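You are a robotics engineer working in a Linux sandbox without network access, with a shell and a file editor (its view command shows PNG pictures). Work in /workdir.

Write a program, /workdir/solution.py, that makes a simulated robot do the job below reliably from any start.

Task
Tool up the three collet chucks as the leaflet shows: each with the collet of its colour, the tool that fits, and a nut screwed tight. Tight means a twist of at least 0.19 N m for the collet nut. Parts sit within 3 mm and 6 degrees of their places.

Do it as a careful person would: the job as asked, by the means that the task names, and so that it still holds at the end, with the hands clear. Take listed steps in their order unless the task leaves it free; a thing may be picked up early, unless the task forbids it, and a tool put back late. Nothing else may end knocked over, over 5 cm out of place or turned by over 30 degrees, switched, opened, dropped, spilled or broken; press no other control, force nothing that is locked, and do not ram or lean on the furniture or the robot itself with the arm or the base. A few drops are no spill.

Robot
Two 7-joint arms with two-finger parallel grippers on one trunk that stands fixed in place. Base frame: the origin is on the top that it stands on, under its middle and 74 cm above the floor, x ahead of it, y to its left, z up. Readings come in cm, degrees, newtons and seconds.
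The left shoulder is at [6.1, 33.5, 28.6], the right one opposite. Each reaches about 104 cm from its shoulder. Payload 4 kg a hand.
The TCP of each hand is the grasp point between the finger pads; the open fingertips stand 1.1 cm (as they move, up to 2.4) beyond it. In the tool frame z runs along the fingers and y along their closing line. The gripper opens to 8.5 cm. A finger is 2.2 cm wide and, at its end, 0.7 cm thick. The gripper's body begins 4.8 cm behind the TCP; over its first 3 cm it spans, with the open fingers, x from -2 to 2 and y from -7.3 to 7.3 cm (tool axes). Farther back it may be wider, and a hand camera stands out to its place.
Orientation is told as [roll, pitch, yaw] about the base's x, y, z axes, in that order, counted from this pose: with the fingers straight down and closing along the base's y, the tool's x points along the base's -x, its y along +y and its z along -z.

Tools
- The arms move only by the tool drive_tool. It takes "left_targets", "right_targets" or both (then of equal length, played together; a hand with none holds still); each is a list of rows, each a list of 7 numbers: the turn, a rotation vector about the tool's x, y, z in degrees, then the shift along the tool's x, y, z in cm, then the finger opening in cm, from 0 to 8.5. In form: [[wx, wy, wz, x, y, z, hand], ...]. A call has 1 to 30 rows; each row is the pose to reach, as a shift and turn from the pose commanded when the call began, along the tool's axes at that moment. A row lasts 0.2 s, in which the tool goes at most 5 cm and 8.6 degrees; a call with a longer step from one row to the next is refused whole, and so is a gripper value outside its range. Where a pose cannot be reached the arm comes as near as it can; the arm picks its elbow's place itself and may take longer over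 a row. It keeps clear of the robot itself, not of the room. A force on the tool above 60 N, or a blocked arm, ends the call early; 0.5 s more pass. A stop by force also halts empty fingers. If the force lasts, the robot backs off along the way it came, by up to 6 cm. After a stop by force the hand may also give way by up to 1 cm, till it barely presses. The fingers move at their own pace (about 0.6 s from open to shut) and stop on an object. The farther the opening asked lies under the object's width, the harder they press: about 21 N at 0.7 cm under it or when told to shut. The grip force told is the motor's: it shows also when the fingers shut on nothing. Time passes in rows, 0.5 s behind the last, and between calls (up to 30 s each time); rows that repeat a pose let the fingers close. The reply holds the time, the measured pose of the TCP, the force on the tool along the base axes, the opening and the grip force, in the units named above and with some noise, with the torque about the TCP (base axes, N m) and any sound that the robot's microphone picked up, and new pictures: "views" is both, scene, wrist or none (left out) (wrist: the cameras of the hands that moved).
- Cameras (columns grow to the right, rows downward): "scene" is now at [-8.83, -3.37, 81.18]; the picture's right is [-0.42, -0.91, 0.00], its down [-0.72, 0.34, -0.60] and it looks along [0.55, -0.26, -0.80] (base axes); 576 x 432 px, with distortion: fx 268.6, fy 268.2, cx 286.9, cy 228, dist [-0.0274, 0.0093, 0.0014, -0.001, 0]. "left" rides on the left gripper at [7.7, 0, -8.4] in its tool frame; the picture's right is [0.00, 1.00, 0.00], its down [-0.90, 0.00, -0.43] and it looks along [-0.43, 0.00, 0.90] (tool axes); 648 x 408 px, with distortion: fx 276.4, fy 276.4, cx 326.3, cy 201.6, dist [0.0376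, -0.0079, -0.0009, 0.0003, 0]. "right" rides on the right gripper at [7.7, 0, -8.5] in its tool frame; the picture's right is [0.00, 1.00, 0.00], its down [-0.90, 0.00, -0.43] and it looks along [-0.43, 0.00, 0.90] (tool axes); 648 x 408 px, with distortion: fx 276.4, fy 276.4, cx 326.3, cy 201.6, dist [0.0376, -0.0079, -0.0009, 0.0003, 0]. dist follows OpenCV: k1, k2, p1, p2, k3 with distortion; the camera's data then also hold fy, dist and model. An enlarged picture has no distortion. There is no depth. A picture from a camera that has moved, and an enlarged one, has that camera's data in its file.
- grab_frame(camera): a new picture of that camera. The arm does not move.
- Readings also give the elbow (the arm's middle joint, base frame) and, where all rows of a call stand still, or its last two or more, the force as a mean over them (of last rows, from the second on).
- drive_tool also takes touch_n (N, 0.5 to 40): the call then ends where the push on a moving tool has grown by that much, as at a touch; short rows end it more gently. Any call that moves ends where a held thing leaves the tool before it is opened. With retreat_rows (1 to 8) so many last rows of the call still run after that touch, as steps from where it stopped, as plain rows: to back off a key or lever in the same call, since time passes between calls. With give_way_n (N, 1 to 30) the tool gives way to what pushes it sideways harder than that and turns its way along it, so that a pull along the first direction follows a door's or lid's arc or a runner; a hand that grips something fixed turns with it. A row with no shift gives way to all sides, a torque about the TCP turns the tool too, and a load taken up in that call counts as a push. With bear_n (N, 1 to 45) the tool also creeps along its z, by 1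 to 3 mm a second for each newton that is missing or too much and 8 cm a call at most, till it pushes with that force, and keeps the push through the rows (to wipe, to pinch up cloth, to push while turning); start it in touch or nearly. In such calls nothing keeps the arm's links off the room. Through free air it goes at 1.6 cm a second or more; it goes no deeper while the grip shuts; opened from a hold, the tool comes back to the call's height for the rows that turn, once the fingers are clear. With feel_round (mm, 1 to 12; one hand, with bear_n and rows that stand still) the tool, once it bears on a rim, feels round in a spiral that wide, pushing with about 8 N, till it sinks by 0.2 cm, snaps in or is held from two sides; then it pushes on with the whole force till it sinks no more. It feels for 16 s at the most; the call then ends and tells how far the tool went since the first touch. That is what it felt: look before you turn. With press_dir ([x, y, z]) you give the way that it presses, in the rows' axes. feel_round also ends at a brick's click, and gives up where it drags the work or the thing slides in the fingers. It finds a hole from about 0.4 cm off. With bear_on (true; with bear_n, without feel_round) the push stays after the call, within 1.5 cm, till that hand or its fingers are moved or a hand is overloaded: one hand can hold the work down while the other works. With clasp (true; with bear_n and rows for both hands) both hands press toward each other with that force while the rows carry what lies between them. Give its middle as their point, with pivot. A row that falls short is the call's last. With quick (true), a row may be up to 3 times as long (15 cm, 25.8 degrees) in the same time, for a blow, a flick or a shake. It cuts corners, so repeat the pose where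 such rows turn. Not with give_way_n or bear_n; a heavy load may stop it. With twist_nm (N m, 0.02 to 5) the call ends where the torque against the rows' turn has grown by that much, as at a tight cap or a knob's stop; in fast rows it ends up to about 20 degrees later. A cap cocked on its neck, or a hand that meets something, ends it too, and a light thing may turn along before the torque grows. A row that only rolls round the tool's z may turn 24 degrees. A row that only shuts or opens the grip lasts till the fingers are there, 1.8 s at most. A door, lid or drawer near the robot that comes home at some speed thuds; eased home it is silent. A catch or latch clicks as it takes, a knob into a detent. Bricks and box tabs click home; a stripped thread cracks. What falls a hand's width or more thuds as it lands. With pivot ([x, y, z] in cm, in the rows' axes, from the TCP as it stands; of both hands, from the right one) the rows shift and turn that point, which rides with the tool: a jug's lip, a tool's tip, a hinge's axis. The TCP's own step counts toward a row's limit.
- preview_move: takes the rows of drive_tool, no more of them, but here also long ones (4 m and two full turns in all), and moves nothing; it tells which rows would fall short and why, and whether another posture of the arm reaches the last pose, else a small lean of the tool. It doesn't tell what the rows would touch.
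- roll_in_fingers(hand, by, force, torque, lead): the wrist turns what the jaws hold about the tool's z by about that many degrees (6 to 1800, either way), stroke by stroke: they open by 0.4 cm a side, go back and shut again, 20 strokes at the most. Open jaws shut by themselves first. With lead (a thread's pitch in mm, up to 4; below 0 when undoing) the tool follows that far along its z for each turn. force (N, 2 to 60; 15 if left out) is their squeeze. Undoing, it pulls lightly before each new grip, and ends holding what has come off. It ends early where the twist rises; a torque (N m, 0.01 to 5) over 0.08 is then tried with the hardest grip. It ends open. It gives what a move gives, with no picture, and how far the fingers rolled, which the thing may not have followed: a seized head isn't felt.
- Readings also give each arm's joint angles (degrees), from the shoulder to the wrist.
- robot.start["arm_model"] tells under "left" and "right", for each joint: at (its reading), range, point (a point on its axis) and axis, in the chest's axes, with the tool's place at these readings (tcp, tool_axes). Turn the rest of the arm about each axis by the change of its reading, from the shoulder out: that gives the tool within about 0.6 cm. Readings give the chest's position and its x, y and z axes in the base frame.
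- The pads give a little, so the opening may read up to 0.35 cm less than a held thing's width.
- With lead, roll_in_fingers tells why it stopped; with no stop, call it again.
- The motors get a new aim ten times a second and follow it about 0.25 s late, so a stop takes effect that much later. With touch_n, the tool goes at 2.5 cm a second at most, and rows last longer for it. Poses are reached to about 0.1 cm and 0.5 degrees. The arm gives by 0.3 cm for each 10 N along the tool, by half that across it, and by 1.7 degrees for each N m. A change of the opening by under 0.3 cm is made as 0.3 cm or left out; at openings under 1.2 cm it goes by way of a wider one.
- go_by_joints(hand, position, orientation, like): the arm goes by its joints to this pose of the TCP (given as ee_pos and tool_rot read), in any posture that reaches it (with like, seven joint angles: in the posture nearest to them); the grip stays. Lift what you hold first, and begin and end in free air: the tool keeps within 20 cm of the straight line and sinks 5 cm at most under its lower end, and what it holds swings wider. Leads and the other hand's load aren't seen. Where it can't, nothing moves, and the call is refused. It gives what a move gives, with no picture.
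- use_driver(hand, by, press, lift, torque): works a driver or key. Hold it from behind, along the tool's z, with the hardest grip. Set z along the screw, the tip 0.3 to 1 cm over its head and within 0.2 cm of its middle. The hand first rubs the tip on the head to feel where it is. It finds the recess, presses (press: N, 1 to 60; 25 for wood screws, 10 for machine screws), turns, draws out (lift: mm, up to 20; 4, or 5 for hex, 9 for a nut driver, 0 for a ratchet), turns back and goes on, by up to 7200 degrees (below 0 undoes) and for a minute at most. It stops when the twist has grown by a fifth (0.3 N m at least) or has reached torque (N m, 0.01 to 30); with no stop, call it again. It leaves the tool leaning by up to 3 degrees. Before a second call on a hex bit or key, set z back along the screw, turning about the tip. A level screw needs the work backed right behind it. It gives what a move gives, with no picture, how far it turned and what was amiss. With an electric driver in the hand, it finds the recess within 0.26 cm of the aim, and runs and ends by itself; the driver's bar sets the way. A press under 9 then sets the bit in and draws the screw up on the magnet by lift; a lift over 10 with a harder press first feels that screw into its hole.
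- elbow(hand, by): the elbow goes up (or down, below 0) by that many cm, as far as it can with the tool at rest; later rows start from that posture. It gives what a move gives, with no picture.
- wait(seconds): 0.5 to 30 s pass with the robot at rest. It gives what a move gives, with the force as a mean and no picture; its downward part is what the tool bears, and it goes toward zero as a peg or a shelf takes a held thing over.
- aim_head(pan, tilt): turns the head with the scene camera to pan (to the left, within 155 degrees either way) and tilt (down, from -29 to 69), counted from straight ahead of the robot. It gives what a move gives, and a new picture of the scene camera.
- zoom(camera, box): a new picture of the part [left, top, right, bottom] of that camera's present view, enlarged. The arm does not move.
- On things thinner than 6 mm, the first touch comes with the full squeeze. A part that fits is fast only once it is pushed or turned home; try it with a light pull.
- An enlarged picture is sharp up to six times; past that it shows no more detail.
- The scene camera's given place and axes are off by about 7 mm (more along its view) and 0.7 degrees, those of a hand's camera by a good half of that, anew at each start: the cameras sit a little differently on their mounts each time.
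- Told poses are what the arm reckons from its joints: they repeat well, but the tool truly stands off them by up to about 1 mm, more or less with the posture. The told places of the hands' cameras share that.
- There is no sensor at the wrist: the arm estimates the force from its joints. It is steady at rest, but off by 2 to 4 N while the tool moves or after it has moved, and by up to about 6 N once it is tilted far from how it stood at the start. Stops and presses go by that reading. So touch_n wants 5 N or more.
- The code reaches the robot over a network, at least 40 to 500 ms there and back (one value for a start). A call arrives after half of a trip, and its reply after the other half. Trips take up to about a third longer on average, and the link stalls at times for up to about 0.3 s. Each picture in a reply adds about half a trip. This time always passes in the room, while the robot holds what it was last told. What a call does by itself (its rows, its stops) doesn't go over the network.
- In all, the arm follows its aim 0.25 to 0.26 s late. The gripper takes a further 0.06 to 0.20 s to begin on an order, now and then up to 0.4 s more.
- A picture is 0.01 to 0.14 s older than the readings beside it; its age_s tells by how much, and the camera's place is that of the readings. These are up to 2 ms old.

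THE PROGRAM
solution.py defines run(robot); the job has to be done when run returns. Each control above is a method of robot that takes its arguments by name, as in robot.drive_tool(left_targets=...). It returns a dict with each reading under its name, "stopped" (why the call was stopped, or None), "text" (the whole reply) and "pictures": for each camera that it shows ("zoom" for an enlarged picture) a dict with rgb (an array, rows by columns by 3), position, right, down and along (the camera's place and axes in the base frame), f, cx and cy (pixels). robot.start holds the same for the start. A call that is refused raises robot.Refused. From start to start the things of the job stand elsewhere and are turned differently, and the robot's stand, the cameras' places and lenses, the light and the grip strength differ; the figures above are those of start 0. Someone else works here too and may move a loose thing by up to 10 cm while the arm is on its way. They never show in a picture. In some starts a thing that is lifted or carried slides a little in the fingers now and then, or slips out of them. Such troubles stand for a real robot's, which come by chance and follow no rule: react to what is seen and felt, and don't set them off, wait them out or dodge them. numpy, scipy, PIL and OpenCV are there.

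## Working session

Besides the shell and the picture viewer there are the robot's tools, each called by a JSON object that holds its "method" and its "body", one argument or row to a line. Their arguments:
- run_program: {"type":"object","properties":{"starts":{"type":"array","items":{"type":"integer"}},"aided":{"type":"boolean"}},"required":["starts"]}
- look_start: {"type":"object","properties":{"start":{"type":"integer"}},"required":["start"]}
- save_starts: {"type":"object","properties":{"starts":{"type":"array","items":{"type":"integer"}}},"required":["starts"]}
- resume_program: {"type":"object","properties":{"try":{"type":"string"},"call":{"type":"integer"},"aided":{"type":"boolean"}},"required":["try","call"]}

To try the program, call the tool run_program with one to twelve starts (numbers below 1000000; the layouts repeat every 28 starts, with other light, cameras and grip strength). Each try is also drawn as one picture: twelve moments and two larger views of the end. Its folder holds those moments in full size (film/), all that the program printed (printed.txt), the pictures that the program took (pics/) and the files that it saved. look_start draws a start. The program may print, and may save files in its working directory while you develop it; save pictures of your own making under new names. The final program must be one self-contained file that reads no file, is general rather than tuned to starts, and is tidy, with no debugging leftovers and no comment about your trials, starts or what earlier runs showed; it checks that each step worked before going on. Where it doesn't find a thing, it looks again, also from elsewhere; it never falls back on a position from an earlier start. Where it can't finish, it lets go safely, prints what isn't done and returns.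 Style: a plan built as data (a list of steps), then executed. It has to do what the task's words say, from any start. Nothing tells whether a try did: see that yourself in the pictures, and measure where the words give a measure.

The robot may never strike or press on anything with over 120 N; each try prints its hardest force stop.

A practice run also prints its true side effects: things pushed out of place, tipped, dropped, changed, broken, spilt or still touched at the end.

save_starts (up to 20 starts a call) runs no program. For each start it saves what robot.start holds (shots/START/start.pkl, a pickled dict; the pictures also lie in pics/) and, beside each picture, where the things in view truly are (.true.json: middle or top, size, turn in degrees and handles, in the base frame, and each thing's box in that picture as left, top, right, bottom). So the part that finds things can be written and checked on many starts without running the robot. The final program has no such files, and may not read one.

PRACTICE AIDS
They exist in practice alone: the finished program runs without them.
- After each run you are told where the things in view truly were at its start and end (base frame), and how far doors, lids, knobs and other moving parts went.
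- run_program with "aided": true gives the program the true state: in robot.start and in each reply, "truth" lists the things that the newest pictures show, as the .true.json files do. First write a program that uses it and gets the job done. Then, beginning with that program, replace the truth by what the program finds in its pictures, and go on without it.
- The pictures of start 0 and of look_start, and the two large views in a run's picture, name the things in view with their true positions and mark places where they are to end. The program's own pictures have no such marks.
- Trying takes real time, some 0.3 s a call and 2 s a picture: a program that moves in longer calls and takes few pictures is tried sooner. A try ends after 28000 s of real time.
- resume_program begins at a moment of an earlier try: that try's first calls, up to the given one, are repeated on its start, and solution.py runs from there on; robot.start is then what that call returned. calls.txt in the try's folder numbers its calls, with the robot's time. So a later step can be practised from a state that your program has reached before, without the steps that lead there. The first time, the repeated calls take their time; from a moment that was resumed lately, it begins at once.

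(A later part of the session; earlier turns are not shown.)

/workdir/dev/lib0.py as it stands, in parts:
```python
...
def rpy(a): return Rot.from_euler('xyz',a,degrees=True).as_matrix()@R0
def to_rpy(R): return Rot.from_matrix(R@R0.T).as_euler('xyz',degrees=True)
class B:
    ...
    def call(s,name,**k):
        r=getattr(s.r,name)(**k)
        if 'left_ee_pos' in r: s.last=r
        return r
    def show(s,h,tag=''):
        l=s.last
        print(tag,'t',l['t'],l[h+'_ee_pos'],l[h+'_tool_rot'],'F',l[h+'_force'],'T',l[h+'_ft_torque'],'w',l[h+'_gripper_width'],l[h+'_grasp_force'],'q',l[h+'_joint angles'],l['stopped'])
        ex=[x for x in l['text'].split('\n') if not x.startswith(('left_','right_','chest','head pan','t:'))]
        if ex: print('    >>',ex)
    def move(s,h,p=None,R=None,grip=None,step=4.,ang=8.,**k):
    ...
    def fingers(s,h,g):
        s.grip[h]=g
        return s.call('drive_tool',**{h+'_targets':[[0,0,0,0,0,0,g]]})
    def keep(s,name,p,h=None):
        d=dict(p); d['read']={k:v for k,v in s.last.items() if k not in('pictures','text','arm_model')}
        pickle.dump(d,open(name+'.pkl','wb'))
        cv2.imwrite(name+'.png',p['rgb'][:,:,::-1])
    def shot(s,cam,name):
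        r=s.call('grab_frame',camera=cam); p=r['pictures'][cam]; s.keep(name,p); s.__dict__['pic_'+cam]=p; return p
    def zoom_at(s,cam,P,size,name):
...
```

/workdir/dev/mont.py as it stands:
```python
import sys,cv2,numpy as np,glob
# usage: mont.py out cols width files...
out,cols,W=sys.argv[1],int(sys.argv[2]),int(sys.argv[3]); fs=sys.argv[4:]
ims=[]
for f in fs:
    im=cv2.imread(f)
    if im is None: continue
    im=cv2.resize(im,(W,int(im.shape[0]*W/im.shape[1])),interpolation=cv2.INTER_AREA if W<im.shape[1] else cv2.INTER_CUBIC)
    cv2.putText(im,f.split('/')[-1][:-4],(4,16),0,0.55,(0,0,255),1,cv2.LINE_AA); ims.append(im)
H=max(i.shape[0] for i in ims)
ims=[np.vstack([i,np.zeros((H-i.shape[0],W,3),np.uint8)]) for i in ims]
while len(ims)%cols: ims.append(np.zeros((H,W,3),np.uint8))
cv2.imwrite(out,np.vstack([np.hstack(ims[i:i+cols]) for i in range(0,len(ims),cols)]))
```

View /workdir/pics/a.png

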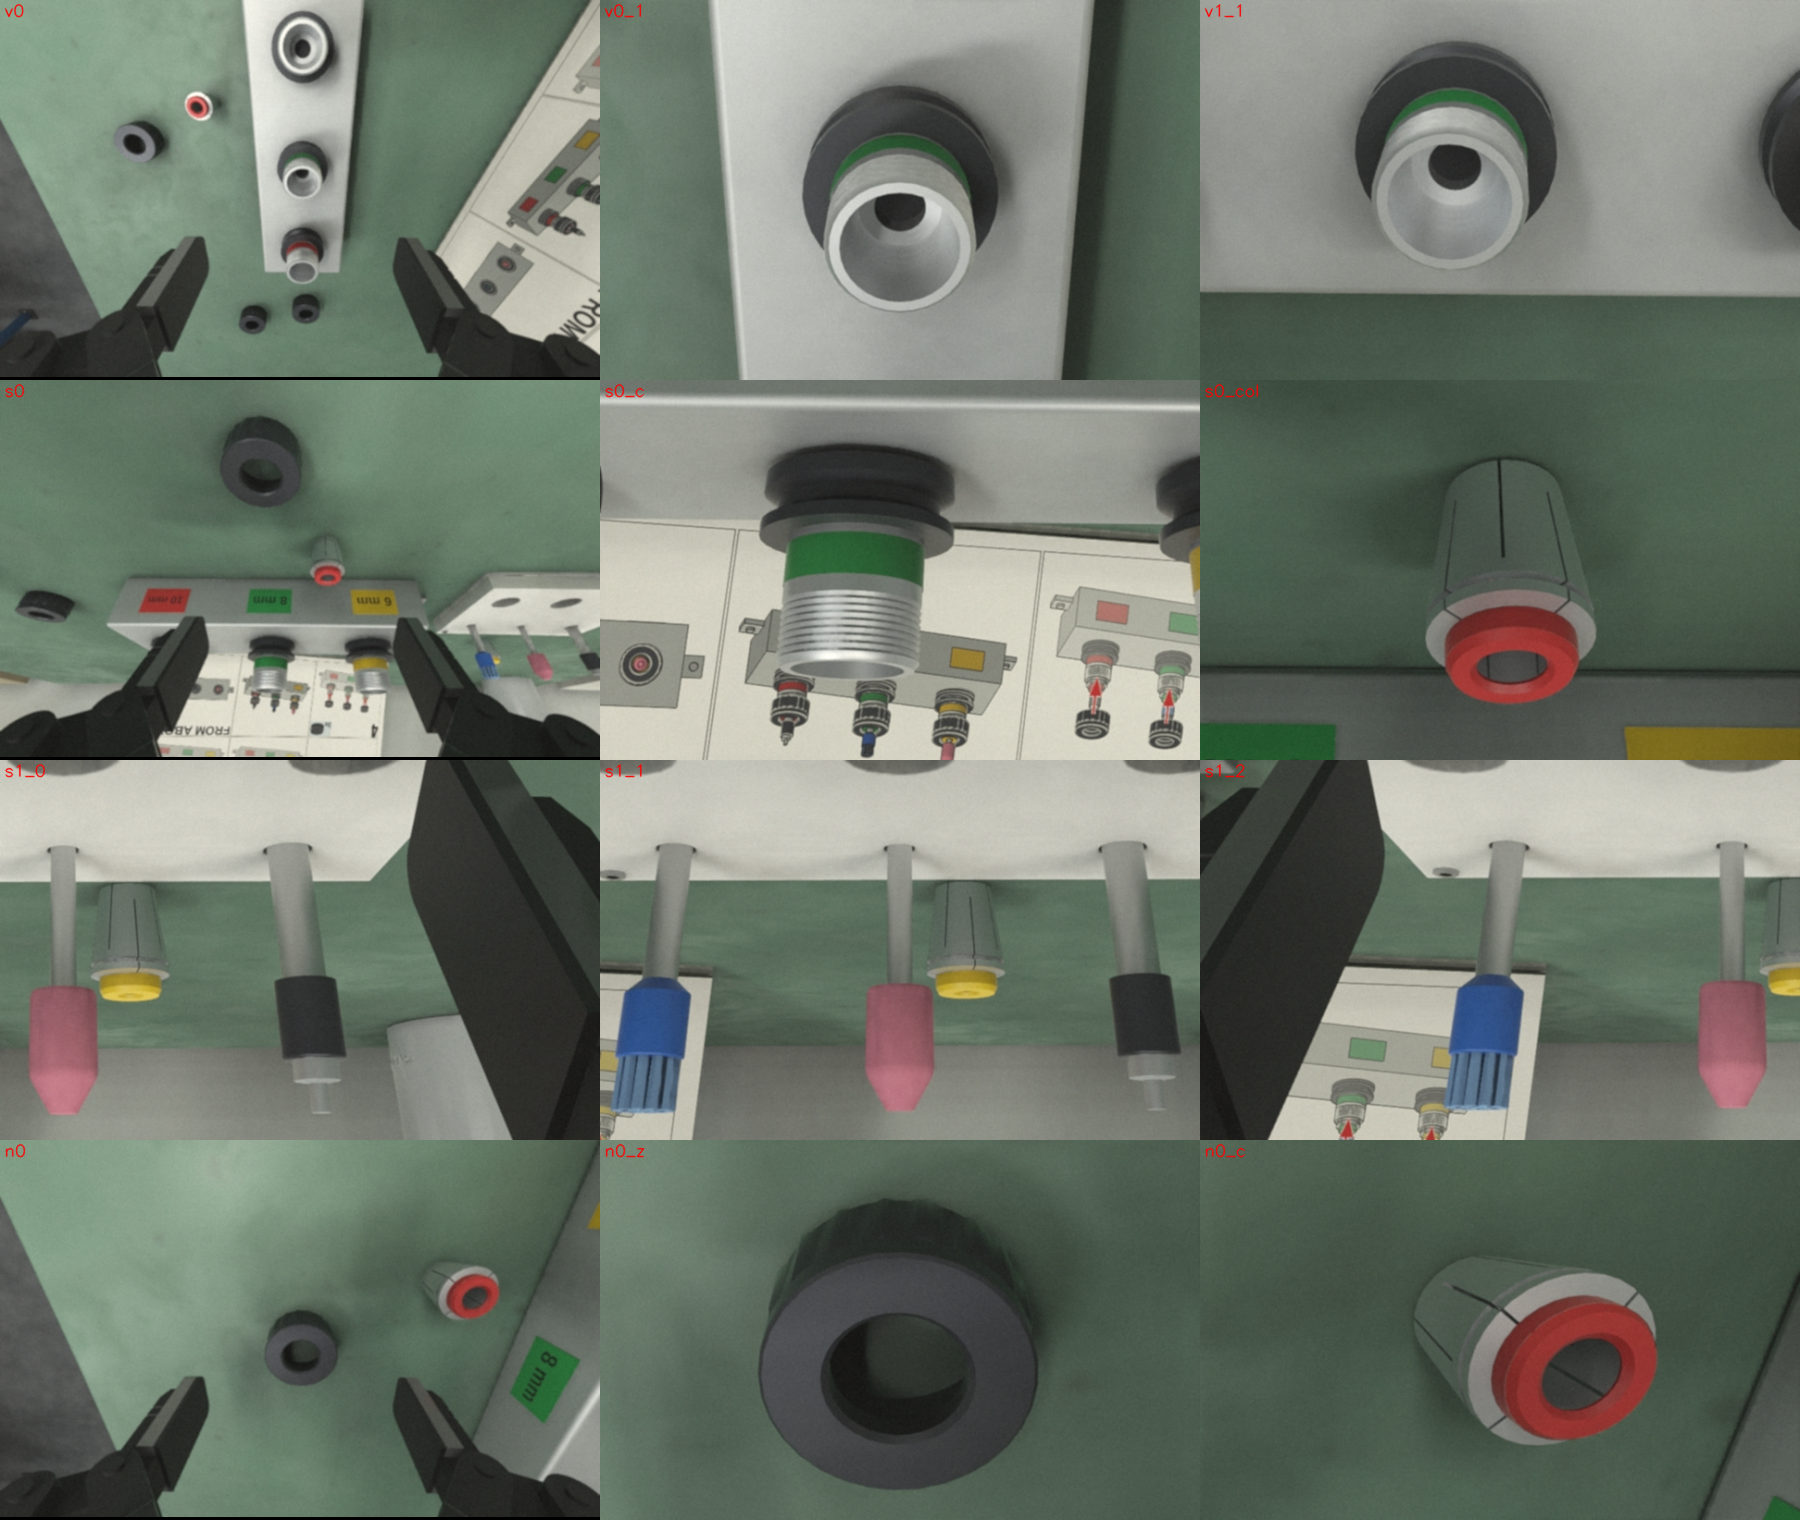

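```bash
cd /workdir; cat > dev/e2.py <<'E'
def run(robot):
    b=B(robot); h='right'
    b.move('left',[45,15,42])
    b.move(h,[45,-25,30],rpy([0,0,0]))
    # left camera looks horizontally along -y
    b.move('left',[45,15,46],rpy([0,0,-90])); b.show('left')
    b.move('left',[45,8,46],rpy([0,-64.5,-90])); b.show('left')
    b.move(h,[45,-25,35],rpy([0,0,0]))
    for yaw in (0,90):
        b.move(h,[45,-25,35],rpy([0,0,yaw])); b.move(h,[45,-25,35],rpy([0,0,yaw]));b.show(h)
        for g in ([8.5,2.5] if yaw==0 else [8.5,6.5,5.2,4.2,3.3,2.5,1.5,0]):
            b.fingers(h,g); b.show(h)
            if g==8.5: b.shot('left','g%d'%yaw)
            b.zoom_at('left',[45,-25,41],22,'g%d_%02d'%(yaw,g*10))
            if yaw==90: b.shot(h,'own%02d'%(g*10))
    b.fingers(h,8.5)
    b.move('left',[40,20,46],rpy([0,0,-45]))
    # calibration views
    i=0
    for p,a in [([57,-10,20],[0,0,10]),([57,-10,17],[0,0,60]),([57,-10,20],[0,0,110]),([57,-10,17],[0,0,160]),([55,-10,20],[0,0,200]),([55,-12,17],[0,-25,120]),([55,-12,17],[15,15,90]),([55,-12,17],[0,-25,45]),([53,-10,28],[0,0,45]),([30,-10,20],[0,0,90]),([30,-10,16],[0,0,30]),([30,-10,16],[0,0,150])]:
        b.move(h,p,rpy(a)); b.show(h); b.shot(h,'c%02d'%i); i+=1
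E
cat dev/lib0.py dev/e2.py > solution.py
```

```text
(no output)
```

{"method": "run_program", "body": {
  "starts": [0]
}}

```text
start 0: the program ran to its end; ended at 60 s after 65 calls; force stops 0; side effects: none; picture: runs/006_start0/film.png
truly, at the start (base frame, cm): yellow collet middle [27.8, 3.0, 1.7], turned 118.0 degrees; grinding point middle [30.0, -7.0, 3.9], turned 0.0 degrees; green collet middle [22.3, -22.9, 1.7], turned -16.0 degrees; deburring brush middle [35.5, -7.0, 3.9], turned 0.0 degrees; red collet middle [53.2, -19.8, 1.7], turned -89.0 degrees; edge finder middle [24.5, -7.0, 3.9], turned 0.0 degrees; collet nut middle [57.1, -27.4, 1.0], turned -13.0 degrees; collet nut middle [85.4, -17.6, 1.0], turned 15.0 degrees; collet nut middle [83.0, -9.5, 1.0], turned -51.0 degrees; leaflet middle [61.1, 20.6, 13.3], turned -13.0 degrees
truly, at the end (base frame, cm): yellow collet middle [27.8, 3.0, 1.7], turned 118.0 degrees; grinding point middle [30.0, -7.0, 3.9], turned 0.0 degrees; green collet middle [22.3, -22.9, 1.7], turned -16.0 degrees; deburring brush middle [35.5, -7.0, 3.9], turned 0.0 degrees; red collet middle [53.2, -19.8, 1.7], turned -89.0 degrees; edge finder middle [24.5, -7.0, 3.9], turned 0.0 degrees; collet nut middle [57.1, -27.4, 1.0], turned -13.0 degrees; collet nut middle [85.4, -17.6, 1.0], turned 15.0 degrees; collet nut middle [83.0, -9.5, 1.0], turned -51.0 degrees; leaflet middle [61.1, 20.6, 13.3], turned -13.0 degrees
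 so far: 52 N', 'stops so far: 2']
 t 44.5 [55.0, -11.96, 17.0] [0.1, -25.6, 119.3] F [-0.4, 1.3, -0.9] T [-0.2, -0.31, -0.12] w 8.48 0.1 q [17.0, 42.9, 13.9, 75.4, -33.8, 76.6, -54.3] None
    >> ["right joints allow a turn about the tool's z of: [130.0, -290.0]", 'the left forearm leant on something, up to 10 N', 'hardest press of base, trunk or arm so far: 52 N', 'stops so far: 2']
 t 46.8 [55.01, -11.99, 17.07] [14.8, 15.1, 90.1] F [1.4, 0.7, -0.5] T [-0.01, 0.13, -0.07] w 8.48 0.0 q [39.1, 54.5, 32.3, 53.3, -15.5, 96.2, -105.6] None
    >> ["right joints allow a turn about the tool's z of: [80.0, -310.0]", 'the left forearm leant on something, up to 11 N', 'hardest press of base, trunk or arm so far: 52 N', 'stops so far: 2']
 t 49.2 [55.0, -12.03, 16.99] [-0.4, -24.8, 45.2] F [-0.1, 1.7, -1.1] T [-0.28, -0.33, -0.15] w 8.48 0.1 q [38.1, 27.7, 30.3, 107.7, -49.0, 35.5, -110.3] None
    >> ["right joints allow a turn about the tool's z of: [80.0, -360.0]", 'the left forearm leant on something, up to 13 N', 'hardest press of base, trunk or arm so far: 52 N', 'stops so far: 2']
 t 50.9 [52.97, -10.11, 27.9] [0.2, -0.3, 45.1] F [-0.5, -2.1, -0.9] T [0.52, -0.2, -0.16] w 8.48 0.1 q [48.5, 33.8, 41.8, 71.8, -22.3, 82.1, -143.7] None
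    >> ["right joints allow a turn about the tool's z of: [50.0, -360.0]", 'the left forearm leant on something, up to 11 N', 'hardest press of base, trunk or arm so far: 52 N', 'stops so far: 2']
 t 53.0 [29.97, -9.98, 20.15] [0.0, 0.0, 90.2] F [0.0, 0.2, -0.9] T [0.09, -0.04, -0.15] w 8.48 0.1 q [69.3, 11.5, 30.4, 116.5, -7.2, 53.8, -124.9] None
    >> ["right joints allow a turn about the tool's z of: [120.0, -360.0]", 'the left forearm leant on something, up to 14 N', 'hardest press of base, trunk or arm so far: 52 N', 'stops so far: 2']
 t 55.4 [30.06, -9.99, 15.98] [0.0, 0.2, 29.6] F [1.6, -1.0, -0.7] T [0.26, 0.03, 0.22] w 8.48 0.1 q [80.0, 18.7, 46.2, 120.7, -18.2, 47.8, -173.2] None
    >> ["right joints allow a turn about the tool's z of: [60.0, -360.0]", 'the left forearm leant on something, up to 10 N', 'hardest press of base, trunk or arm so far: 52 N', 'stops so far: 2']
 t 59.4 [29.97, -10.0, 15.99] [0.2, 0.0, 150.3] F [1.1, 0.5, -1.4] T [0.01, 0.15, -0.02] w 8.48 0.1 q [59.8, 15.5, 19.7, 120.3, -7.1, 45.6, -65.4] None
    >> ["right joints allow a turn about the tool's z of: [180.0, -330.0]", 'the left forearm leant on something, up to 11 N', 'hardest press of base, trunk or arm so far: 52 N', 'stops so far: 2']
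```

```bash
cd /workdir/runs/006_start0; head -c 4500 printed.txt | cut -c1-330; python3 ../../dev/mont.py ../../pics/a.png 3 600 g0.png g0_85.png g0_25.png g90.png g90_85.png g90_25.png
```

```text
 t 6.2 [44.74, 14.84, 44.65] [0.7, -0.4, -58.9] F [0.0, -0.3, -4.2] T [0.03, -0.12, 0.02] w 8.53 0.0 q [-11.8, 41.4, -99.3, 60.3, 48.2, 117.3, 175.6] None
    >> ['left hand out of reach, approached as far as the arm can: row 9 (row 9: joint 6, 7 at its end (1 is at the shoulder); short by 0.6 cm and 9.0 degrees)', "left joints allow a turn about the tool's z of: [0.0, -360.0]", 'the left forearm leant on something, up to 36 N', 'hardest press of base, trunk or arm so far: 35 N']
 t 7.0 [44.7, 14.38, 44.72] [0.3, -1.0, -59.4] F [1.6, 0.2, -1.1] T [-0.06, 0.11, -0.11] w 8.53 0.1 q [-11.5, 41.4, -99.6, 60.1, 48.1, 117.0, 175.7] stopped in row 2 (left hand): the arm was blocked (forearm on something outside); the commanded pose is now the measured one
    >> ["left joints allow a turn about the tool's z of: [0.0, -360.0]", 'the left forearm leant on something, up to 58 N', 'hardest press of base, trunk or arm so far: 52 N', 'stops so far: 1', 'stopped in row 2 (left hand): the arm was blocked (forearm on something outside); the commanded pose is now the measured one']
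 t 9.6 [45.03, -25.02, 35.02] [-0.3, 0.2, 0.0] F [0.3, -0.8, -2.1] T [0.13, -0.07, 0.1] w 8.53 0.1 q [55.9, 16.9, 60.5, 86.3, -14.4, 85.5, -175.3] None
    >> ["right joints allow a turn about the tool's z of: [40.0, -360.0]", 'the left forearm leant on something, up to 8 N', 'hardest press of base, trunk or arm so far: 52 N', 'stops so far: 1']
 t 10.4 [45.04, -25.03, 35.03] [-0.3, 0.2, 0.0] F [0.2, -0.8, -2.1] T [0.13, -0.08, 0.1] w 8.53 0.0 q [55.9, 16.9, 60.5, 86.3, -14.4, 85.5, -175.3] None
    >> ["right joints allow a turn about the tool's z of: [40.0, -360.0]", 'the left forearm leant on something, up to 7 N', 'hardest press of base, trunk or arm so far: 52 N', 'stops so far: 1']
 t 12.2 [45.04, -25.03, 35.01] [-0.3, 0.2, 0.0] F [0.2, -0.9, -2.2] T [0.14, -0.09, 0.1] w 2.48 0.0 q [55.9, 16.9, 60.5, 86.3, -14.4, 85.5, -175.3] None
    >> ["right joints allow a turn about the tool's z of: [40.0, -360.0]", 'the left forearm leant on something, up to 7 N', 'hardest press of base, trunk or arm so far: 52 N', 'stops so far: 1']
 t 16.2 [45.02, -24.97, 35.02] [0.0, -0.2, 89.8] F [0.6, 0.9, -1.3] T [-0.07, -0.07, -0.18] w 2.48 0.0 q [42.9, 13.2, 40.9, 86.2, -8.9, 83.8, -92.0] None
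    >> ["right joints allow a turn about the tool's z of: [130.0, -280.0]", 'the left forearm leant on something, up to 7 N', 'hardest press of base, trunk or arm so far: 52 N', 'stops so far: 1']
 t 17.6 [45.03, -24.98, 34.99] [0.0, -0.2, 90.2] F [0.0, 0.7, -1.9] T [0.06, -0.22, -0.03] w 8.53 0.1 q [42.8, 13.2, 40.8, 86.3, -8.9, 83.8, -91.5] None
    >> ["right joints allow a turn about the tool's z of: [130.0, -280.0]", 'the left forearm leant on something, up to 7 N', 'hardest press of base, trunk or arm so far: 52 N', 'stops so far: 1']
 t 19.2 [45.03, -24.98, 34.99] [0.0, -0.2, 90.2] F [0.1, 0.6, -1.7] T [0.06, -0.22, -0.02] w 6.51 0.0 q [42.7, 13.2, 40.8, 86.3, -8.9, 83.8, -91.5] None
    >> ["right joints allow a turn about the tool's z of: [130.0, -280.0]", 'the left forearm leant on something, up to 7 N', 'hardest press of base, trunk or arm so far: 52 N', 'stops so far: 1']
 t 20.8 [45.03, -24.99, 34.98] [0.0, -0.2, 90.2] F [-0.1, 0.5, -1.9] T [0.07, -0.23, -0.03] w 5.21 0.2 q [42.7, 13.2, 40.8, 86.3, -8.9, 83.7, -91.5] None
    >> ["right joints allow a turn about the tool's z of: [130.0, -280.0]", 'the left forearm leant on something, up to 7 N', 'hardest press of base, trunk or arm so far: 52 N', 'stops so far: 1']
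 t 22.2 [44.92, -24.99, 34.96] [0.1, 0.0, 90.2] F [0.2, -1.1, -1.1] T [0.21, -0.16, -0.11] w 4.2 0.0 q [42.9, 13.2, 40.8, 86.3, -8.6, 83.9, -91.8] None
    >> ["right joints allow a turn about the tool's z of: [130.0, -280.0]", 'the left forearm leant on something, up to 7 N', 'hardest press of base, trunk or arm so far: 52 N', 'stops so far: 1']
 t 23.5 [44.93, -25.0, 34.96] [0.1, 0.0, 90.1] F [0.2, -1.1, -1.4] T [0.22, -0.17, -0.11] w 3.32 0.0 q [42.9, 13.2, 40.8, 86.3, -8.6, 83.9, -91.8] None
    >> ["right joints allow a turn about the tool's z of: [130.0, -280.0]", 'the left forearm leant on something, up to 7 N', 'hardest press of base, trunk or arm so far: 52 N', 'stops so far: 1']
 t 24.9 [44.93, -25.0, 34.95] [0.1, 0.0, 90.1] F [0.3, -1.1, -1.3] T [0.21, -0.14, -0.11] w 2.52 0.1 q [42.9, 13.2, 40.8, 86.3, -8.6, 83.8, -91.7] None
    >> ["right joints allow a turn about the tool's z of: [130.0, -280.0]", 'the left forearm leant on something, up to 
```

View /workdir/pics/a.png

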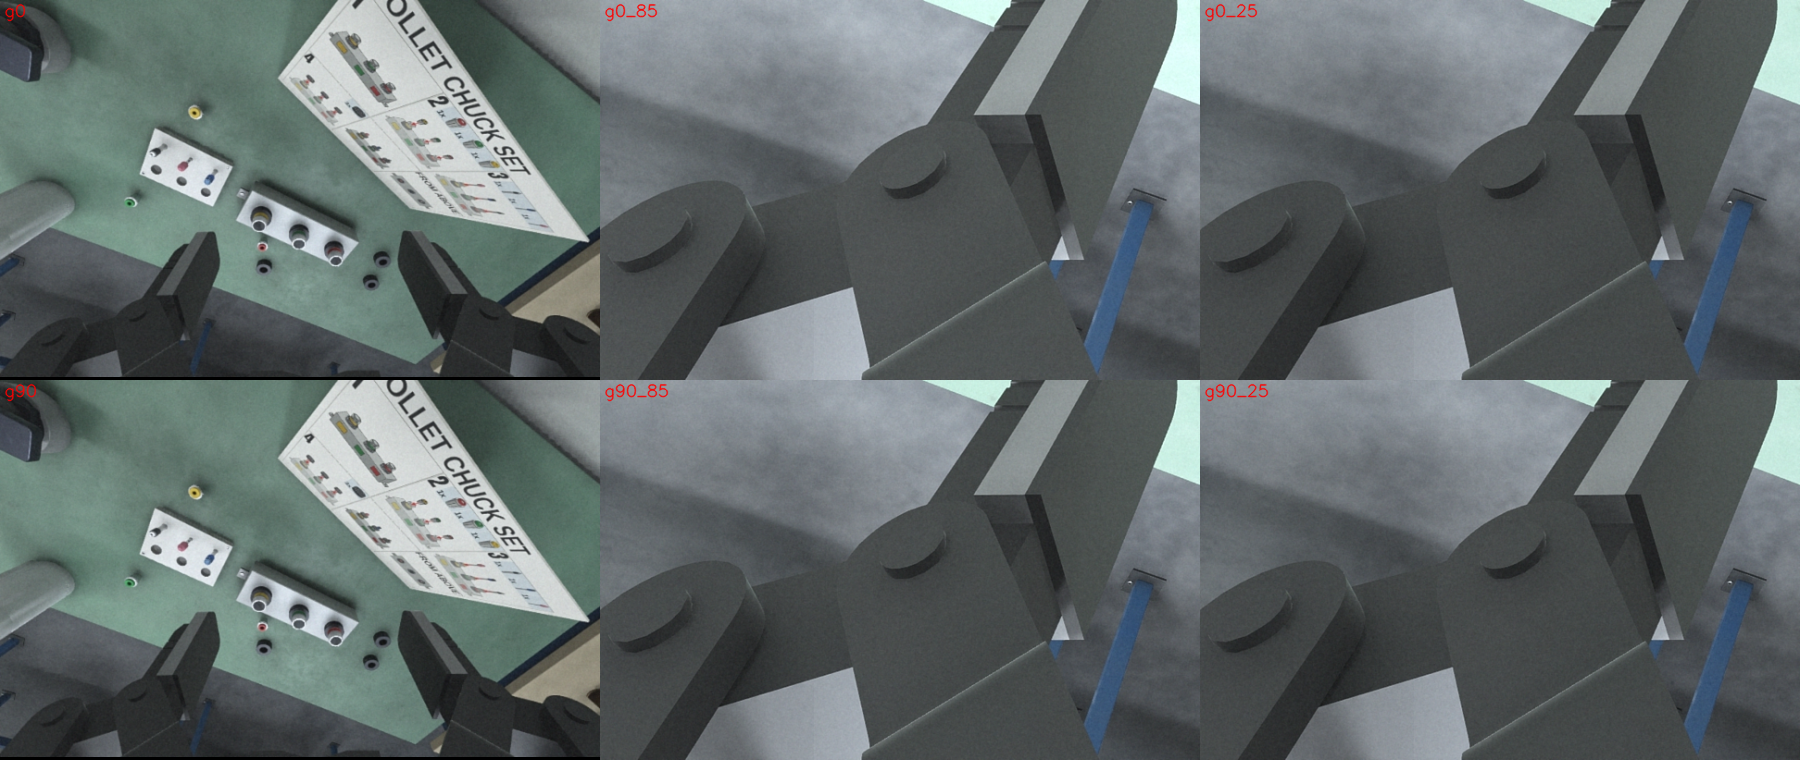

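View /workdir/runs/006_start0/film.png

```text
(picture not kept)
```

```bash
cd /workdir; cat > dev/k0.py <<'E'
import pickle,numpy as np
from scipy.spatial.transform import Rotation as Rot
np.set_printoptions(precision=3,suppress=True)
for s in (0,11):
  d=pickle.load(open(f'shots/{s}/start.pkl','rb'))
  for h in ('left','right'):
    m=d['arm_model'][h]; at=np.radians(m['at']); P=np.array(m['point']); A=np.array(m['axis']); A/=np.linalg.norm(A,axis=1)[:,None]
    R=np.eye(3); t=np.zeros(3)
    print(s,h)
    for i in range(7):
        print(i+1,R@P[i]+t,R@A[i])
        r=Rot.from_rotvec(-at[i]*A[i]).as_matrix()
        t=R@(P[i]-r@P[i])+t; R=R@r
    print('tcp',R@m['tcp']+t,(R@np.array(m['tool_axes']).T).T)
E
python3 dev/k0.py
```

```text
0 left
1 [  6.    33.   -12.83] [ 0.  0. -1.]
2 [ 6.    33.539 -0.   ] [0. 1. 0.]
3 [ 6.001 34.171 21.038] [ 0. -0.  1.]
4 [ 5.997 33.54  42.076] [-0.  1.  0.]
5 [ 5.989 32.899 62.921] [-0. -0.  1.]
6 [ 5.991 32.871 73.511] [-0.  1.  0.]
7 [ 5.981 32.855 90.261] [-0. -0.  1.]
tcp [  5.977  32.852 104.461] [[-1. -0. -0.]
 [ 0. -1. -0.]
 [-0. -0.  1.]]
0 right
1 [  6.   -33.   -12.83] [0. 0. 1.]
2 [  5.996 -33.537   0.   ] [-0.  1.  0.]
3 [  5.996 -34.175  21.04 ] [-0.  0. -1.]
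4 [  5.993 -33.541  42.083] [-0.  1.  0.]
5 [  5.992 -32.893  62.932] [ 0. -0. -1.]
6 [  5.99  -32.878  73.519] [-0.  1. -0.]
7 [  5.99  -32.861  90.269] [ 0.  0. -1.]
tcp [  5.99  -32.861 104.469] [[-1. -0. -0.]
 [ 0. -1. -0.]
 [-0. -0.  1.]]
11 left
1 [  6.    33.   -12.83] [ 0.  0. -1.]
2 [ 5.995 33.538  0.   ] [-0.  1.  0.]
3 [ 6.001 34.173 21.049] [ 0. -0.  1.]
4 [ 6.003 33.535 42.084] [-0.  1.  0.]
5 [ 6.006 32.895 62.924] [ 0. -0.  1.]
6 [ 6.007 32.872 73.516] [-0.  1.  0.]
7 [ 6.01  32.858 90.266] [-0. -0.  1.]
tcp [  6.014  32.859 104.466] [[-1. -0. -0.]
 [ 0. -1. -0.]
 [-0. -0.  1.]]
11 right
1 [  6.   -33.   -12.83] [0. 0. 1.]
2 [  5.996 -33.538   0.   ] [-0.  1.  0.]
3 [  6.001 -34.172  21.039] [ 0. -0. -1.]
4 [  5.999 -33.531  42.077] [-0.  1.  0.]
5 [  5.991 -32.893  62.919] [ 0. -0. -1.]
6 [  5.989 -32.881  73.517] [-0.  1. -0.]
7 [  5.992 -32.858  90.267] [ 0. -0. -1.]
tcp [  5.993 -32.856 104.467] [[-1. -0. -0.]
 [ 0. -1.  0.]
 [-0.  0.  1.]]
```

```bash
cd /workdir; cat > dev/kin0.py <<'E'
UP=np.array([0.,0,1])
def unit(v): return v/np.maximum(np.linalg.norm(v,axis=-1,keepdims=True),1e-9)
def turn(v):
    v=np.asarray(v,float)
    return Rot.from_rotvec(v.reshape(-1,3)).as_matrix().reshape(v.shape[:-1]+(3,3))
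def turn_vector(R):
    return Rot.from_matrix(R.reshape(-1,3,3)).as_rotvec().reshape(R.shape[:-2]+(3,))
def tr(R): return np.swapaxes(R,-1,-2)
def app(R,v): return (R@v[...,None])[...,0]
def zyz(R,flip):
    a=np.arctan2(R[...,1,2],R[...,0,2]); b=np.arccos(np.clip(R[...,2,2],-1,1)); c=np.arctan2(R[...,2,1],-R[...,2,0])
    e=np.stack([a+flip*np.pi,b*(1-2*flip),c+flip*np.pi],-1)
    return (e+np.pi)%(2*np.pi)-np.pi
class Chain:
    def __init__(s,start,h):
        m=start['arm_model'][h]
        R=np.array(start['chest axes'],float).T; t=np.array(start['chest position'],float)
        s.points=[];s.axes=[]
        for at,p,a in zip(np.radians(m['at']),np.array(m['point']),unit(np.array(m['axis']))):
            s.points.append(R@p+t); s.axes.append(R@a)
            b=turn(-at*a); t=t+R@(p-b@p); R=R@b
        s.points=np.array(s.points); s.axes=np.array(s.axes)
        s.tcp=R@m['tcp']+t; s.tool=Rot.from_matrix(R@np.array(m['tool_axes']).T).as_matrix()
        s.lo,s.hi=np.radians(m['range']).T
    def forward(s,q):
        R=np.broadcast_to(np.eye(3),q.shape[:-1]+(3,3)); t=np.zeros(q.shape[:-1]+(3,)); P=[];A=[]
        for i in range(7):
            p=s.points[i]; P.append(R@p+t); A.append(R@s.axes[i])
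            R=R@turn(q[...,i,None]*s.axes[i]); t=P[-1]-R@p
        return R@s.tcp+t,R@s.tool,np.stack(P,-2),np.stack(A,-2)
    def refine(s,q,p,R,n=6):
        for _ in range(n):
            p0,Rq,P,A=s.forward(q)
            e=np.concatenate([p-p0,30*turn_vector(R@tr(Rq))],-1)
            J=np.concatenate([np.cross(A,p0[...,None,:]-P),30*A],-1)
            dq=app(J,np.linalg.solve(tr(J)@J+np.eye(6),e[...,None])[...,0])
            q=q+dq*np.minimum(1,0.4/np.maximum(np.abs(dq).max(-1,keepdims=True),1e-9))
        return q,np.linalg.norm(e,axis=-1)
    def seed(s,p,R,sw,f2=0,f6=0):
        L1,L2,L3=[np.linalg.norm(x) for x in (s.points[3]-s.points[1],s.points[5]-s.points[3],s.tcp-s.points[5])]
        v=p-L3*R[...,2]-s.points[1]; d=np.linalg.norm(v,axis=-1); u=unit(v)
        q4=np.arccos(np.clip((d*d-L1*L1-L2*L2)/(2*L1*L2),-1,1)); be=np.arccos(np.clip((L1*L1+d*d-L2*L2)/(2*L1*d),-1,1))[...,None]
        n=unit(UP-u[...,2:]*u); sw=np.asarray(sw)[...,None]; n=n*np.cos(sw)+np.cross(u,n)*np.sin(sw)
        e=u*np.cos(be)+n*np.sin(be); x=u*np.sin(be)-n*np.cos(be)
        U=np.stack([x,np.cross(e,x),e],-1)
        W=tr(U@turn(q4[...,None]*np.array([0,1.,0])))@R@s.tool.T
        q=np.concatenate([zyz(U,f2),q4[...,None],zyz(W,f6)],-1)
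        return q*np.sign(s.axes[:,1]+s.axes[:,2])
def ik(ch,p,R,q0,sws=(0,10,-10,20,-20,30,-30,45,-45)):
    best=None
    for sw in sws:
      for f2 in (0,1):
        for f6 in (0,1):
            q,e=ch.refine(ch.seed(np.array(p,float),R,np.radians(sw),f2,f6),np.array(p,float),R)
            if e<0.05 and (q>ch.lo+0.1).all() and (q<ch.hi-0.1).all():
                c=abs(sw)*0.1+np.abs(q[[0,2,4]]).sum()
                if best is None or c<best[0]: best=(c,q)
    return best[1]
def gj(b,h,p,R):
    ch=Chain(b.r.start,h); q=ik(ch,p,R,None)
    print('want',np.degrees(q).round(1))
    b.call('go_by_joints',hand=h,position=[float(x) for x in p],orientation=[float(x) for x in to_rpy(R)],like=[float(x) for x in np.degrees(q)])
    b.show(h,'gj')
    print('   fk',ch.forward(np.radians(b.last[h+'_joint angles']))[0].round(2))
E
cat > dev/e2.py <<'E'
def run(robot):
    b=B(robot); h='right'
    gj(b,'left',[40,25,45],rpy([0,0,90]))
    gj(b,h,[42,-8,40],rpy([0,0,90]))
    gj(b,h,[42,0,62],rpy([0,-40,90])@np.eye(3))
    r=b.call('aim_head',pan=0,tilt=25); b.pic_scene=r['pictures']['scene']; b.keep('sc',b.pic_scene)
    Rt=Rot.from_euler('y',-25,degrees=True).as_matrix()
    for n,R in (('a',rpy([0,0,90])),('b',rpy([0,0,170]))):
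        gj(b,h,[40,0,45],R)
        for g in ([8.5] if n=='a' else [8.5,6.5,5.2,4.2,3.3,2.5,1.5,0]):
            b.fingers(h,g); b.show(h)
            b.zoom_at('scene',[40,0,51],20,'g%s_%02d'%(n,g*10))
            if n=='b': b.shot(h,'own%02d'%(g*10))
        b.fingers(h,8.5)
        b.zoom_at('scene',[40,0,62],45,'G%s'%n)
    # calibration views
    i=0
    for p,a in [([57,-10,20],[0,0,160]),([55,-10,20],[0,0,220]),([55,-10,20],[0,0,300]),([57,-10,17],[0,0,60]),([55,-12,17],[0,-25,120]),([55,-12,17],[15,15,90]),([55,-12,17],[0,-25,45]),([53,-10,28],[0,0,45])]:
        try: gj(b,h,p,rpy(a)); b.shot(h,'c%02d'%i)
        except Exception as e: print('EXC',e)
        i+=1
E
cat dev/lib0.py dev/kin0.py dev/e2.py > solution.py; python3 -c "
exec(open('solution.py').read())
d=pickle.load(open('shots/0/start.pkl','rb'))
for h,p,a in [('left',[40,25,45],[0,0,90]),('right',[42,0,62],[0,-40,90]),('right',[40,0,45],[0,0,170]),('right',[55,-10,20],[0,0,300])]:
    ch=Chain(d,h); q=ik(ch,p,rpy(a),None); print(np.degrees(q).round(1),ch.forward(q)[2][3])
"
```

```text
[ 13.4   5.4   0.5  74.6  -0.  100.1  77. ] [ 9.98178914 32.60597526 70.45899512]
[ 1.990e+01  1.610e+01  1.000e-01  4.180e+01 -3.840e+01  1.029e+02
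 -1.251e+02] [ 17.17463713 -29.53667976  68.99449929]
[ 44.   24.2   0.   49.1  -0.  106.6 -54. ] [ 18.79180942 -21.39588273  66.9449365 ]
[25.  36.3  0.  75.3 -0.  68.4 95. ] [ 28.78593413 -22.96972982  62.49531909]
```

{"method": "run_program", "body": {
  "starts": [0]
}}

```text
start 0: the program ran to its end; ended at 76 s after 52 calls; force stops 0; side effects: none; picture: runs/007_start0/film.png
truly, at the start (base frame, cm): yellow collet middle [27.8, 3.0, 1.7], turned 118.0 degrees; grinding point middle [30.0, -7.0, 3.9], turned 0.0 degrees; green collet middle [22.3, -22.9, 1.7], turned -16.0 degrees; deburring brush middle [35.5, -7.0, 3.9], turned 0.0 degrees; red collet middle [53.2, -19.8, 1.7], turned -89.0 degrees; edge finder middle [24.5, -7.0, 3.9], turned 0.0 degrees; collet nut middle [57.1, -27.4, 1.0], turned -13.0 degrees; collet nut middle [85.4, -17.6, 1.0], turned 15.0 degrees; collet nut middle [83.0, -9.5, 1.0], turned -51.0 degrees; leaflet middle [61.1, 20.6, 13.3], turned -13.0 degrees
truly, at the end (base frame, cm): yellow collet middle [27.8, 3.0, 1.7], turned 118.0 degrees; grinding point middle [30.0, -7.0, 3.9], turned 0.0 degrees; deburring brush middle [35.5, -7.0, 3.9], turned 0.0 degrees; red collet middle [53.2, -19.8, 1.7], turned -89.0 degrees; collet nut middle [57.1, -27.4, 1.0], turned -13.0 degrees; collet nut middle [85.4, -17.6, 1.0], turned 15.0 degrees; collet nut middle [83.0, -9.5, 1.0], turned -51.0 degrees; leaflet middle [61.1, 20.6, 13.3], turned -13.0 degrees
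 [0.1, 0.9, -1.1] T [-0.02, 0.02, -0.09] w 2.52 0.0 q [44.0, 24.4, -0.2, 48.9, 0.1, 106.9, -54.0] None
    >> ["right joints allow a turn about the tool's z of: [130.0, -250.0]"]
 t 30.1 [40.0, 0.03, 45.0] [0.2, 0.0, 170.0] F [-0.1, 1.0, -1.0] T [-0.03, -0.01, -0.1] w 1.51 0.0 q [44.0, 24.4, -0.2, 48.9, 0.1, 106.9, -54.0] None
    >> ["right joints allow a turn about the tool's z of: [130.0, -250.0]"]
 t 31.6 [40.0, 0.03, 45.0] [0.2, -0.1, 170.0] F [-0.1, 1.1, -1.0] T [-0.04, -0.01, -0.1] w 0.0 16.3 q [44.0, 24.4, -0.2, 48.9, 0.1, 106.9, -54.0] None
    >> ["right joints allow a turn about the tool's z of: [130.0, -250.0]"]
want [ 24.1  38.7   0.   70.7  -0.   70.6 -44.1]
gj t 36.4 [57.05, -10.05, 19.96] [0.0, -0.2, 160.3] F [-0.6, 0.2, 0.4] T [0.01, -0.35, -0.09] w 8.53 0.1 q [24.8, 38.8, 1.5, 70.7, -1.1, 70.7, -43.0] None
   fk [ 57.   -10.08  19.91]
want [25.  36.3  0.  75.3 -0.  68.4 15. ]
gj t 40.5 [55.02, -10.0, 20.0] [0.1, 0.0, -140.1] F [-0.2, -0.3, 0.1] T [-0.15, -0.15, -0.14] w 8.53 0.1 q [24.5, 36.3, -0.9, 75.3, 0.7, 68.4, 14.4] None
   fk [ 55.01 -10.06  19.98]
want [25.  36.3  0.  75.3 -0.  68.4 95. ]
gj t 45.5 [54.99, -9.99, 20.02] [-0.1, 0.1, -60.2] F [0.4, 0.9, 0.1] T [0.02, -0.11, -0.1] w 8.53 0.1 q [23.8, 36.4, -2.2, 75.1, 1.3, 68.7, 93.8] None
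   fk [54.91 -9.95 20.02]
want [  24.1   40.3   -0.    73.6    0.    66.1 -144.1]
gj t 58.4 [56.96, -9.98, 16.99] [-0.1, 0.0, 60.0] F [1.3, 1.1, -1.8] T [-0.15, 0.22, -0.2] w 8.53 0.0 q [25.4, 40.2, 2.2, 73.8, -1.5, 66.0, -143.1] None
   fk [56.95 -9.97 16.96]
want [  9.8  42.6   0.1  74.9 -24.5  73.2 -60.3]
gj t 63.6 [55.01, -11.99, 16.93] [0.2, -24.9, 119.8] F [0.0, 0.9, -1.9] T [0.05, -0.05, -0.18] w 8.53 0.0 q [9.6, 42.7, -0.3, 74.8, -24.2, 73.2, -60.8] None
   fk [ 55.01 -12.02  16.94]
want [  26.6   52.8    0.    52.3    6.2   95.1 -119.1]
gj t 67.6 [55.0, -11.96, 16.99] [14.9, 15.1, 90.0] F [0.6, -1.0, 0.3] T [0.26, 0.08, -0.22] w 8.53 0.2 q [27.3, 52.7, 1.5, 52.4, 5.3, 95.0, -118.6] None
   fk [ 55.   -11.99  16.99]
want [  16.    25.9   -0.4  106.9  -25.8   27.3 -130.3]
gj t 72.0 [54.99, -12.0, 17.01] [-0.1, -24.9, 44.9] F [-0.2, 0.3, 0.0] T [-0.18, -0.13, -0.11] w 8.53 0.2 q [16.6, 25.9, 0.3, 106.9, -26.0, 27.4, -130.4] None
   fk [ 55.   -12.03  17.  ]
want [  26.    30.6    0.    70.1   -0.    79.3 -160.9]
gj t 75.7 [53.06, -10.01, 27.97] [-0.2, -0.1, 44.9] F [-1.3, 0.6, -0.8] T [-0.01, -0.3, -0.28] w 8.53 0.1 q [27.7, 30.5, 3.0, 70.2, -1.4, 79.1, -159.9] None
   fk [53.08 -9.98 28.03]
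```

```bash
cd /workdir/runs/007_start0; head -c 1800 printed.txt | cut -c1-230; python3 ../../dev/mont.py ../../pics/a.png 3 576 Ga.png ga_85.png Gb.png gb_85.png gb_42.png gb_00.png
```

```text
want [ 13.4   5.4   0.5  74.6  -0.  100.1  77. ]
gj t 3.8 [40.01, 25.0, 45.05] [0.1, 0.1, 89.8] F [2.5, 0.3, -2.9] T [-0.01, 0.26, -0.04] w 8.53 0.1 q [10.3, 5.6, -3.1, 74.3, 0.2, 100.2, 76.9] None
   fk [40.01 24.95 45.02]
want [  34.7   17.2    0.2   68.8   -0.    94.  -124.5]
gj t 7.2 [41.99, -7.98, 40.01] [-0.1, -0.2, 90.0] F [0.1, -1.3, -1.4] T [0.3, -0.15, -0.04] w 8.53 0.1 q [36.0, 17.0, 2.2, 69.1, -0.7, 93.7, -124.0] None
   fk [42.   -8.04 40.  ]
want [ 1.990e+01  1.610e+01  1.000e-01  4.180e+01 -3.840e+01  1.029e+02
 -1.251e+02]
gj t 10.0 [41.99, 0.01, 62.04] [-0.2, -40.1, 90.2] F [1.9, 1.0, -1.5] T [0.05, -0.05, 0.06] w 8.53 0.0 q [19.6, 16.0, -0.3, 41.9, -38.2, 102.6, -125.1] None
   fk [ 4.202e+01 -2.000e-02  6.208e+01]
want [  44.    24.2    0.    49.1   -0.   106.6 -134. ]
gj t 14.2 [39.98, 0.01, 45.02] [0.1, -0.2, 90.0] F [0.4, 0.4, 0.3] T [-0.07, -0.12, -0.19] w 8.53 0.0 q [45.4, 24.0, 3.2, 49.4, -1.7, 106.6, -133.0] None
   fk [39.93 -0.05 45.04]
 t 15.0 [40.0, 0.01, 45.03] [0.1, -0.3, 90.0] F [0.4, 0.5, 0.2] T [-0.09, -0.13, -0.18] w 8.53 0.0 q [45.4, 24.0, 3.2, 49.3, -1.7, 106.6, -133.0] None
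    >> ["right joints allow a turn about the tool's z of: [50.0, -330.0]"]
want [ 44.   24.2   0.   49.1  -0.  106.6 -54. ]
gj t 21.1 [40.0, 0.03, 45.0] [0.2, 0.0, 170.1] F [0.1, 1.0, -1.3] T [-0.04, 0.02, -0.1] w 8.53 0.1 q [44.0, 24.4, -0.2, 48.9, 0.1, 106.9, -54.0] None
   fk [39.93  0.06 44.98]
 t 21.9 [40.0, 0.03, 45.0] [0.2, -0.1, 170.0] F [0.1, 1.0, -1.1] T [-0.05, 0.01, -0.09] w 8.53 0.0 q [44.0, 24.4, -0.2, 48.9, 0.1, 106.9, -54.0] None
    >> ["right joints allow a turn about the tool's z of: [130.0, -250.0]"]
 t 23.2 [40.0, 0.03, 45.0] [0.2, -0.1, 170.0] F [0.0, 1.0, -1.2] T [-0.04, -0.01, -0.09] w 6.51 0.1 q [44.0, 24.4, -0.2, 48.9, 0.1, 106.9, -54.0
```

View /workdir/pics/a.png

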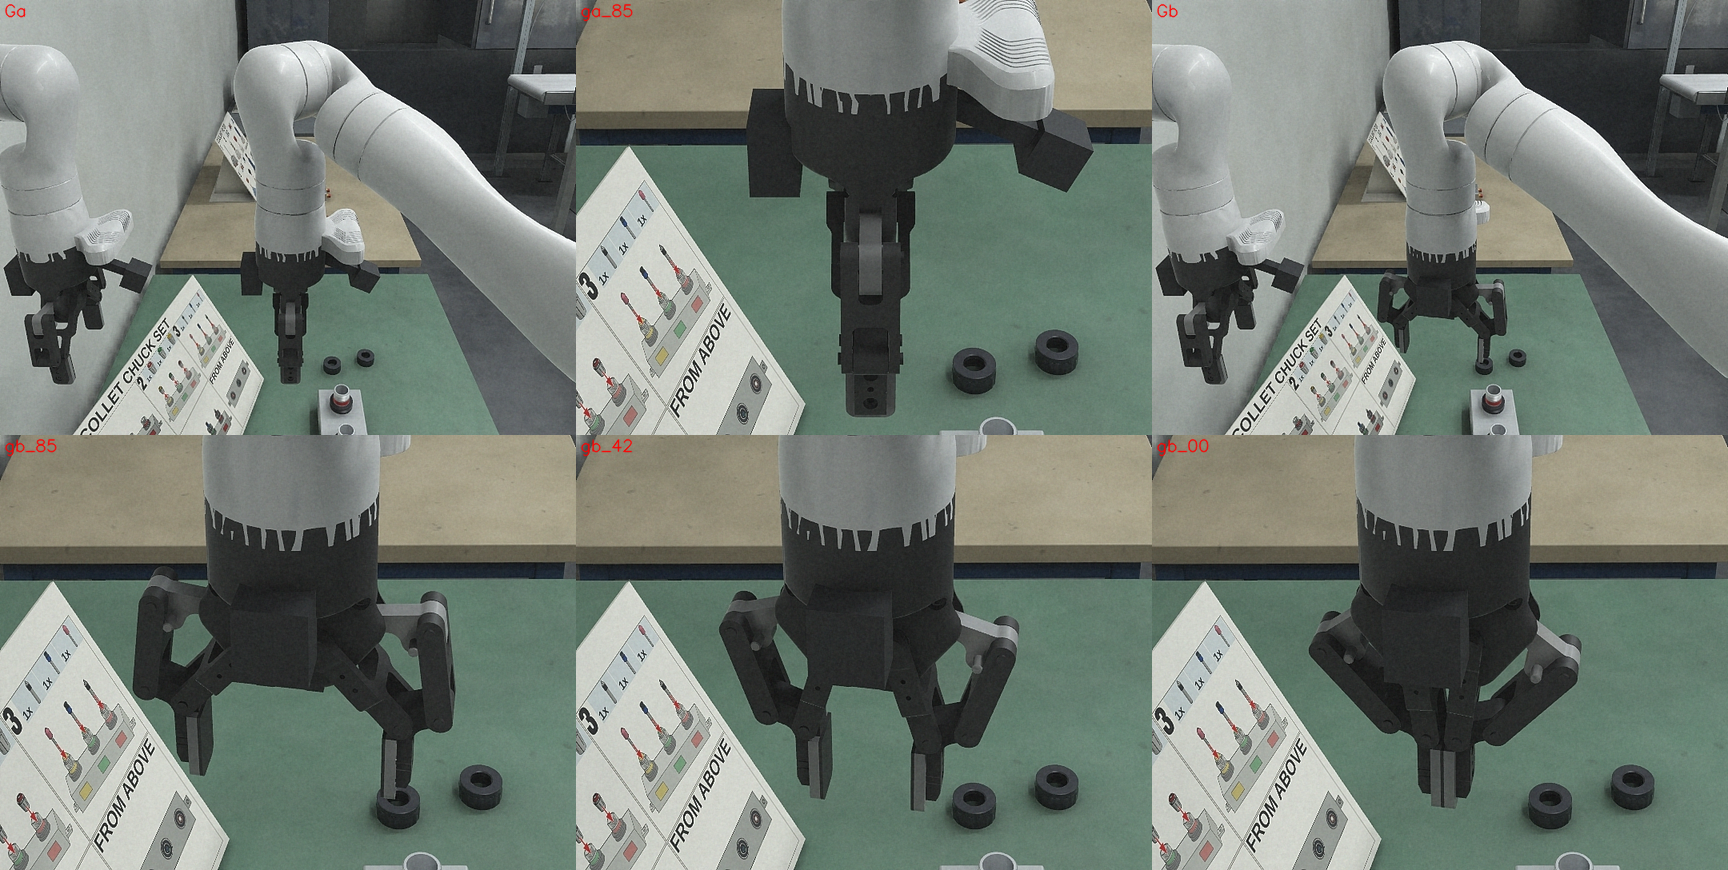

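```bash
cd /workdir; cat > dev/rect.py <<'E'
import pickle,numpy as np,cv2
from scipy.spatial.transform import Rotation as Rot
R0=np.diag([-1.,1,-1])
def rpy(a): return Rot.from_euler('xyz',a,degrees=True).as_matrix()@R0
def proj(p,P):
    A=np.array([p['right'],p['down'],p['along']]); c=(P-p['position'])@A.T
    x=c[...,0]/c[...,2]; y=c[...,1]/c[...,2]
    if 'dist' in p:
        k1,k2,p1,p2,k3=p['dist']; r=x*x+y*y; k=1+k1*r+k2*r*r
        x,y=x*k+2*p1*x*y+p2*(r+2*x*x),y*k+p1*(r+2*y*y)+2*p2*x*y
    return np.stack([p['cx']+p['f']*x,p['cy']+p.get('fy',p['f'])*y],-1)
def rect(p,o,a,b,ra,rb,s=30,gamma=1.0,grid=1):
    u,v=np.meshgrid(np.arange(ra[0],ra[1],1/s),np.arange(rb[1],rb[0],-1/s))
    uv=proj(p,np.array(o)+u[...,None]*a+v[...,None]*b).astype(np.float32)
    im=cv2.remap(np.ascontiguousarray(p['rgb'][:,:,::-1]),uv[...,0],uv[...,1],cv2.INTER_CUBIC)
    im=(255*(im/255.)**gamma).astype(np.uint8); g=im.copy()
    for x in np.arange(np.ceil(ra[0]),ra[1],grid):
        X=int(round((x-ra[0])*s)); cv2.line(g,(X,0),(X,9999),(0,0,255),1); cv2.putText(im,'%g'%x,(X+1,12),0,0.4,(0,255,255));cv2.putText(g,'%g'%x,(X+1,12),0,0.4,(0,255,255))
    for y in np.arange(np.ceil(rb[0]),rb[1],grid):
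        Y=int(round((rb[1]-y)*s)); cv2.line(g,(0,Y),(9999,Y),(0,0,255),1); cv2.putText(im,'%g'%y,(1,Y-1),0,0.4,(0,255,255));cv2.putText(g,'%g'%y,(1,Y-1),0,0.4,(0,255,255))
    return cv2.addWeighted(im,0.7,g,0.3,0)
def L(f): return pickle.load(open(f,'rb'))
E
cat > dev/r1.py <<'E'
exec(open('dev/rect.py').read())
ims=[]
for n,ax,off in (('ga_85',0,0),('gb_85',1,-1.1),('gb_42',1,-1.1),('gb_00',1,-1.1)):
    p=L(f'runs/007_start0/{n}.pkl'); R=rpy(p['read']['right_tool_rot']); o=np.array(p['read']['right_ee_pos'])
    ims.append(rect(p,o+off*R[:,0],R[:,ax]*(1 if ax==0 else -1),-R[:,2],(-8,11) if ax==0 else (-8,8),(-6,17),s=27,gamma=0.55))
cv2.imwrite('pics/a.png',np.hstack(ims))
E
python3 dev/r1.py
```

```text
(no output)
```

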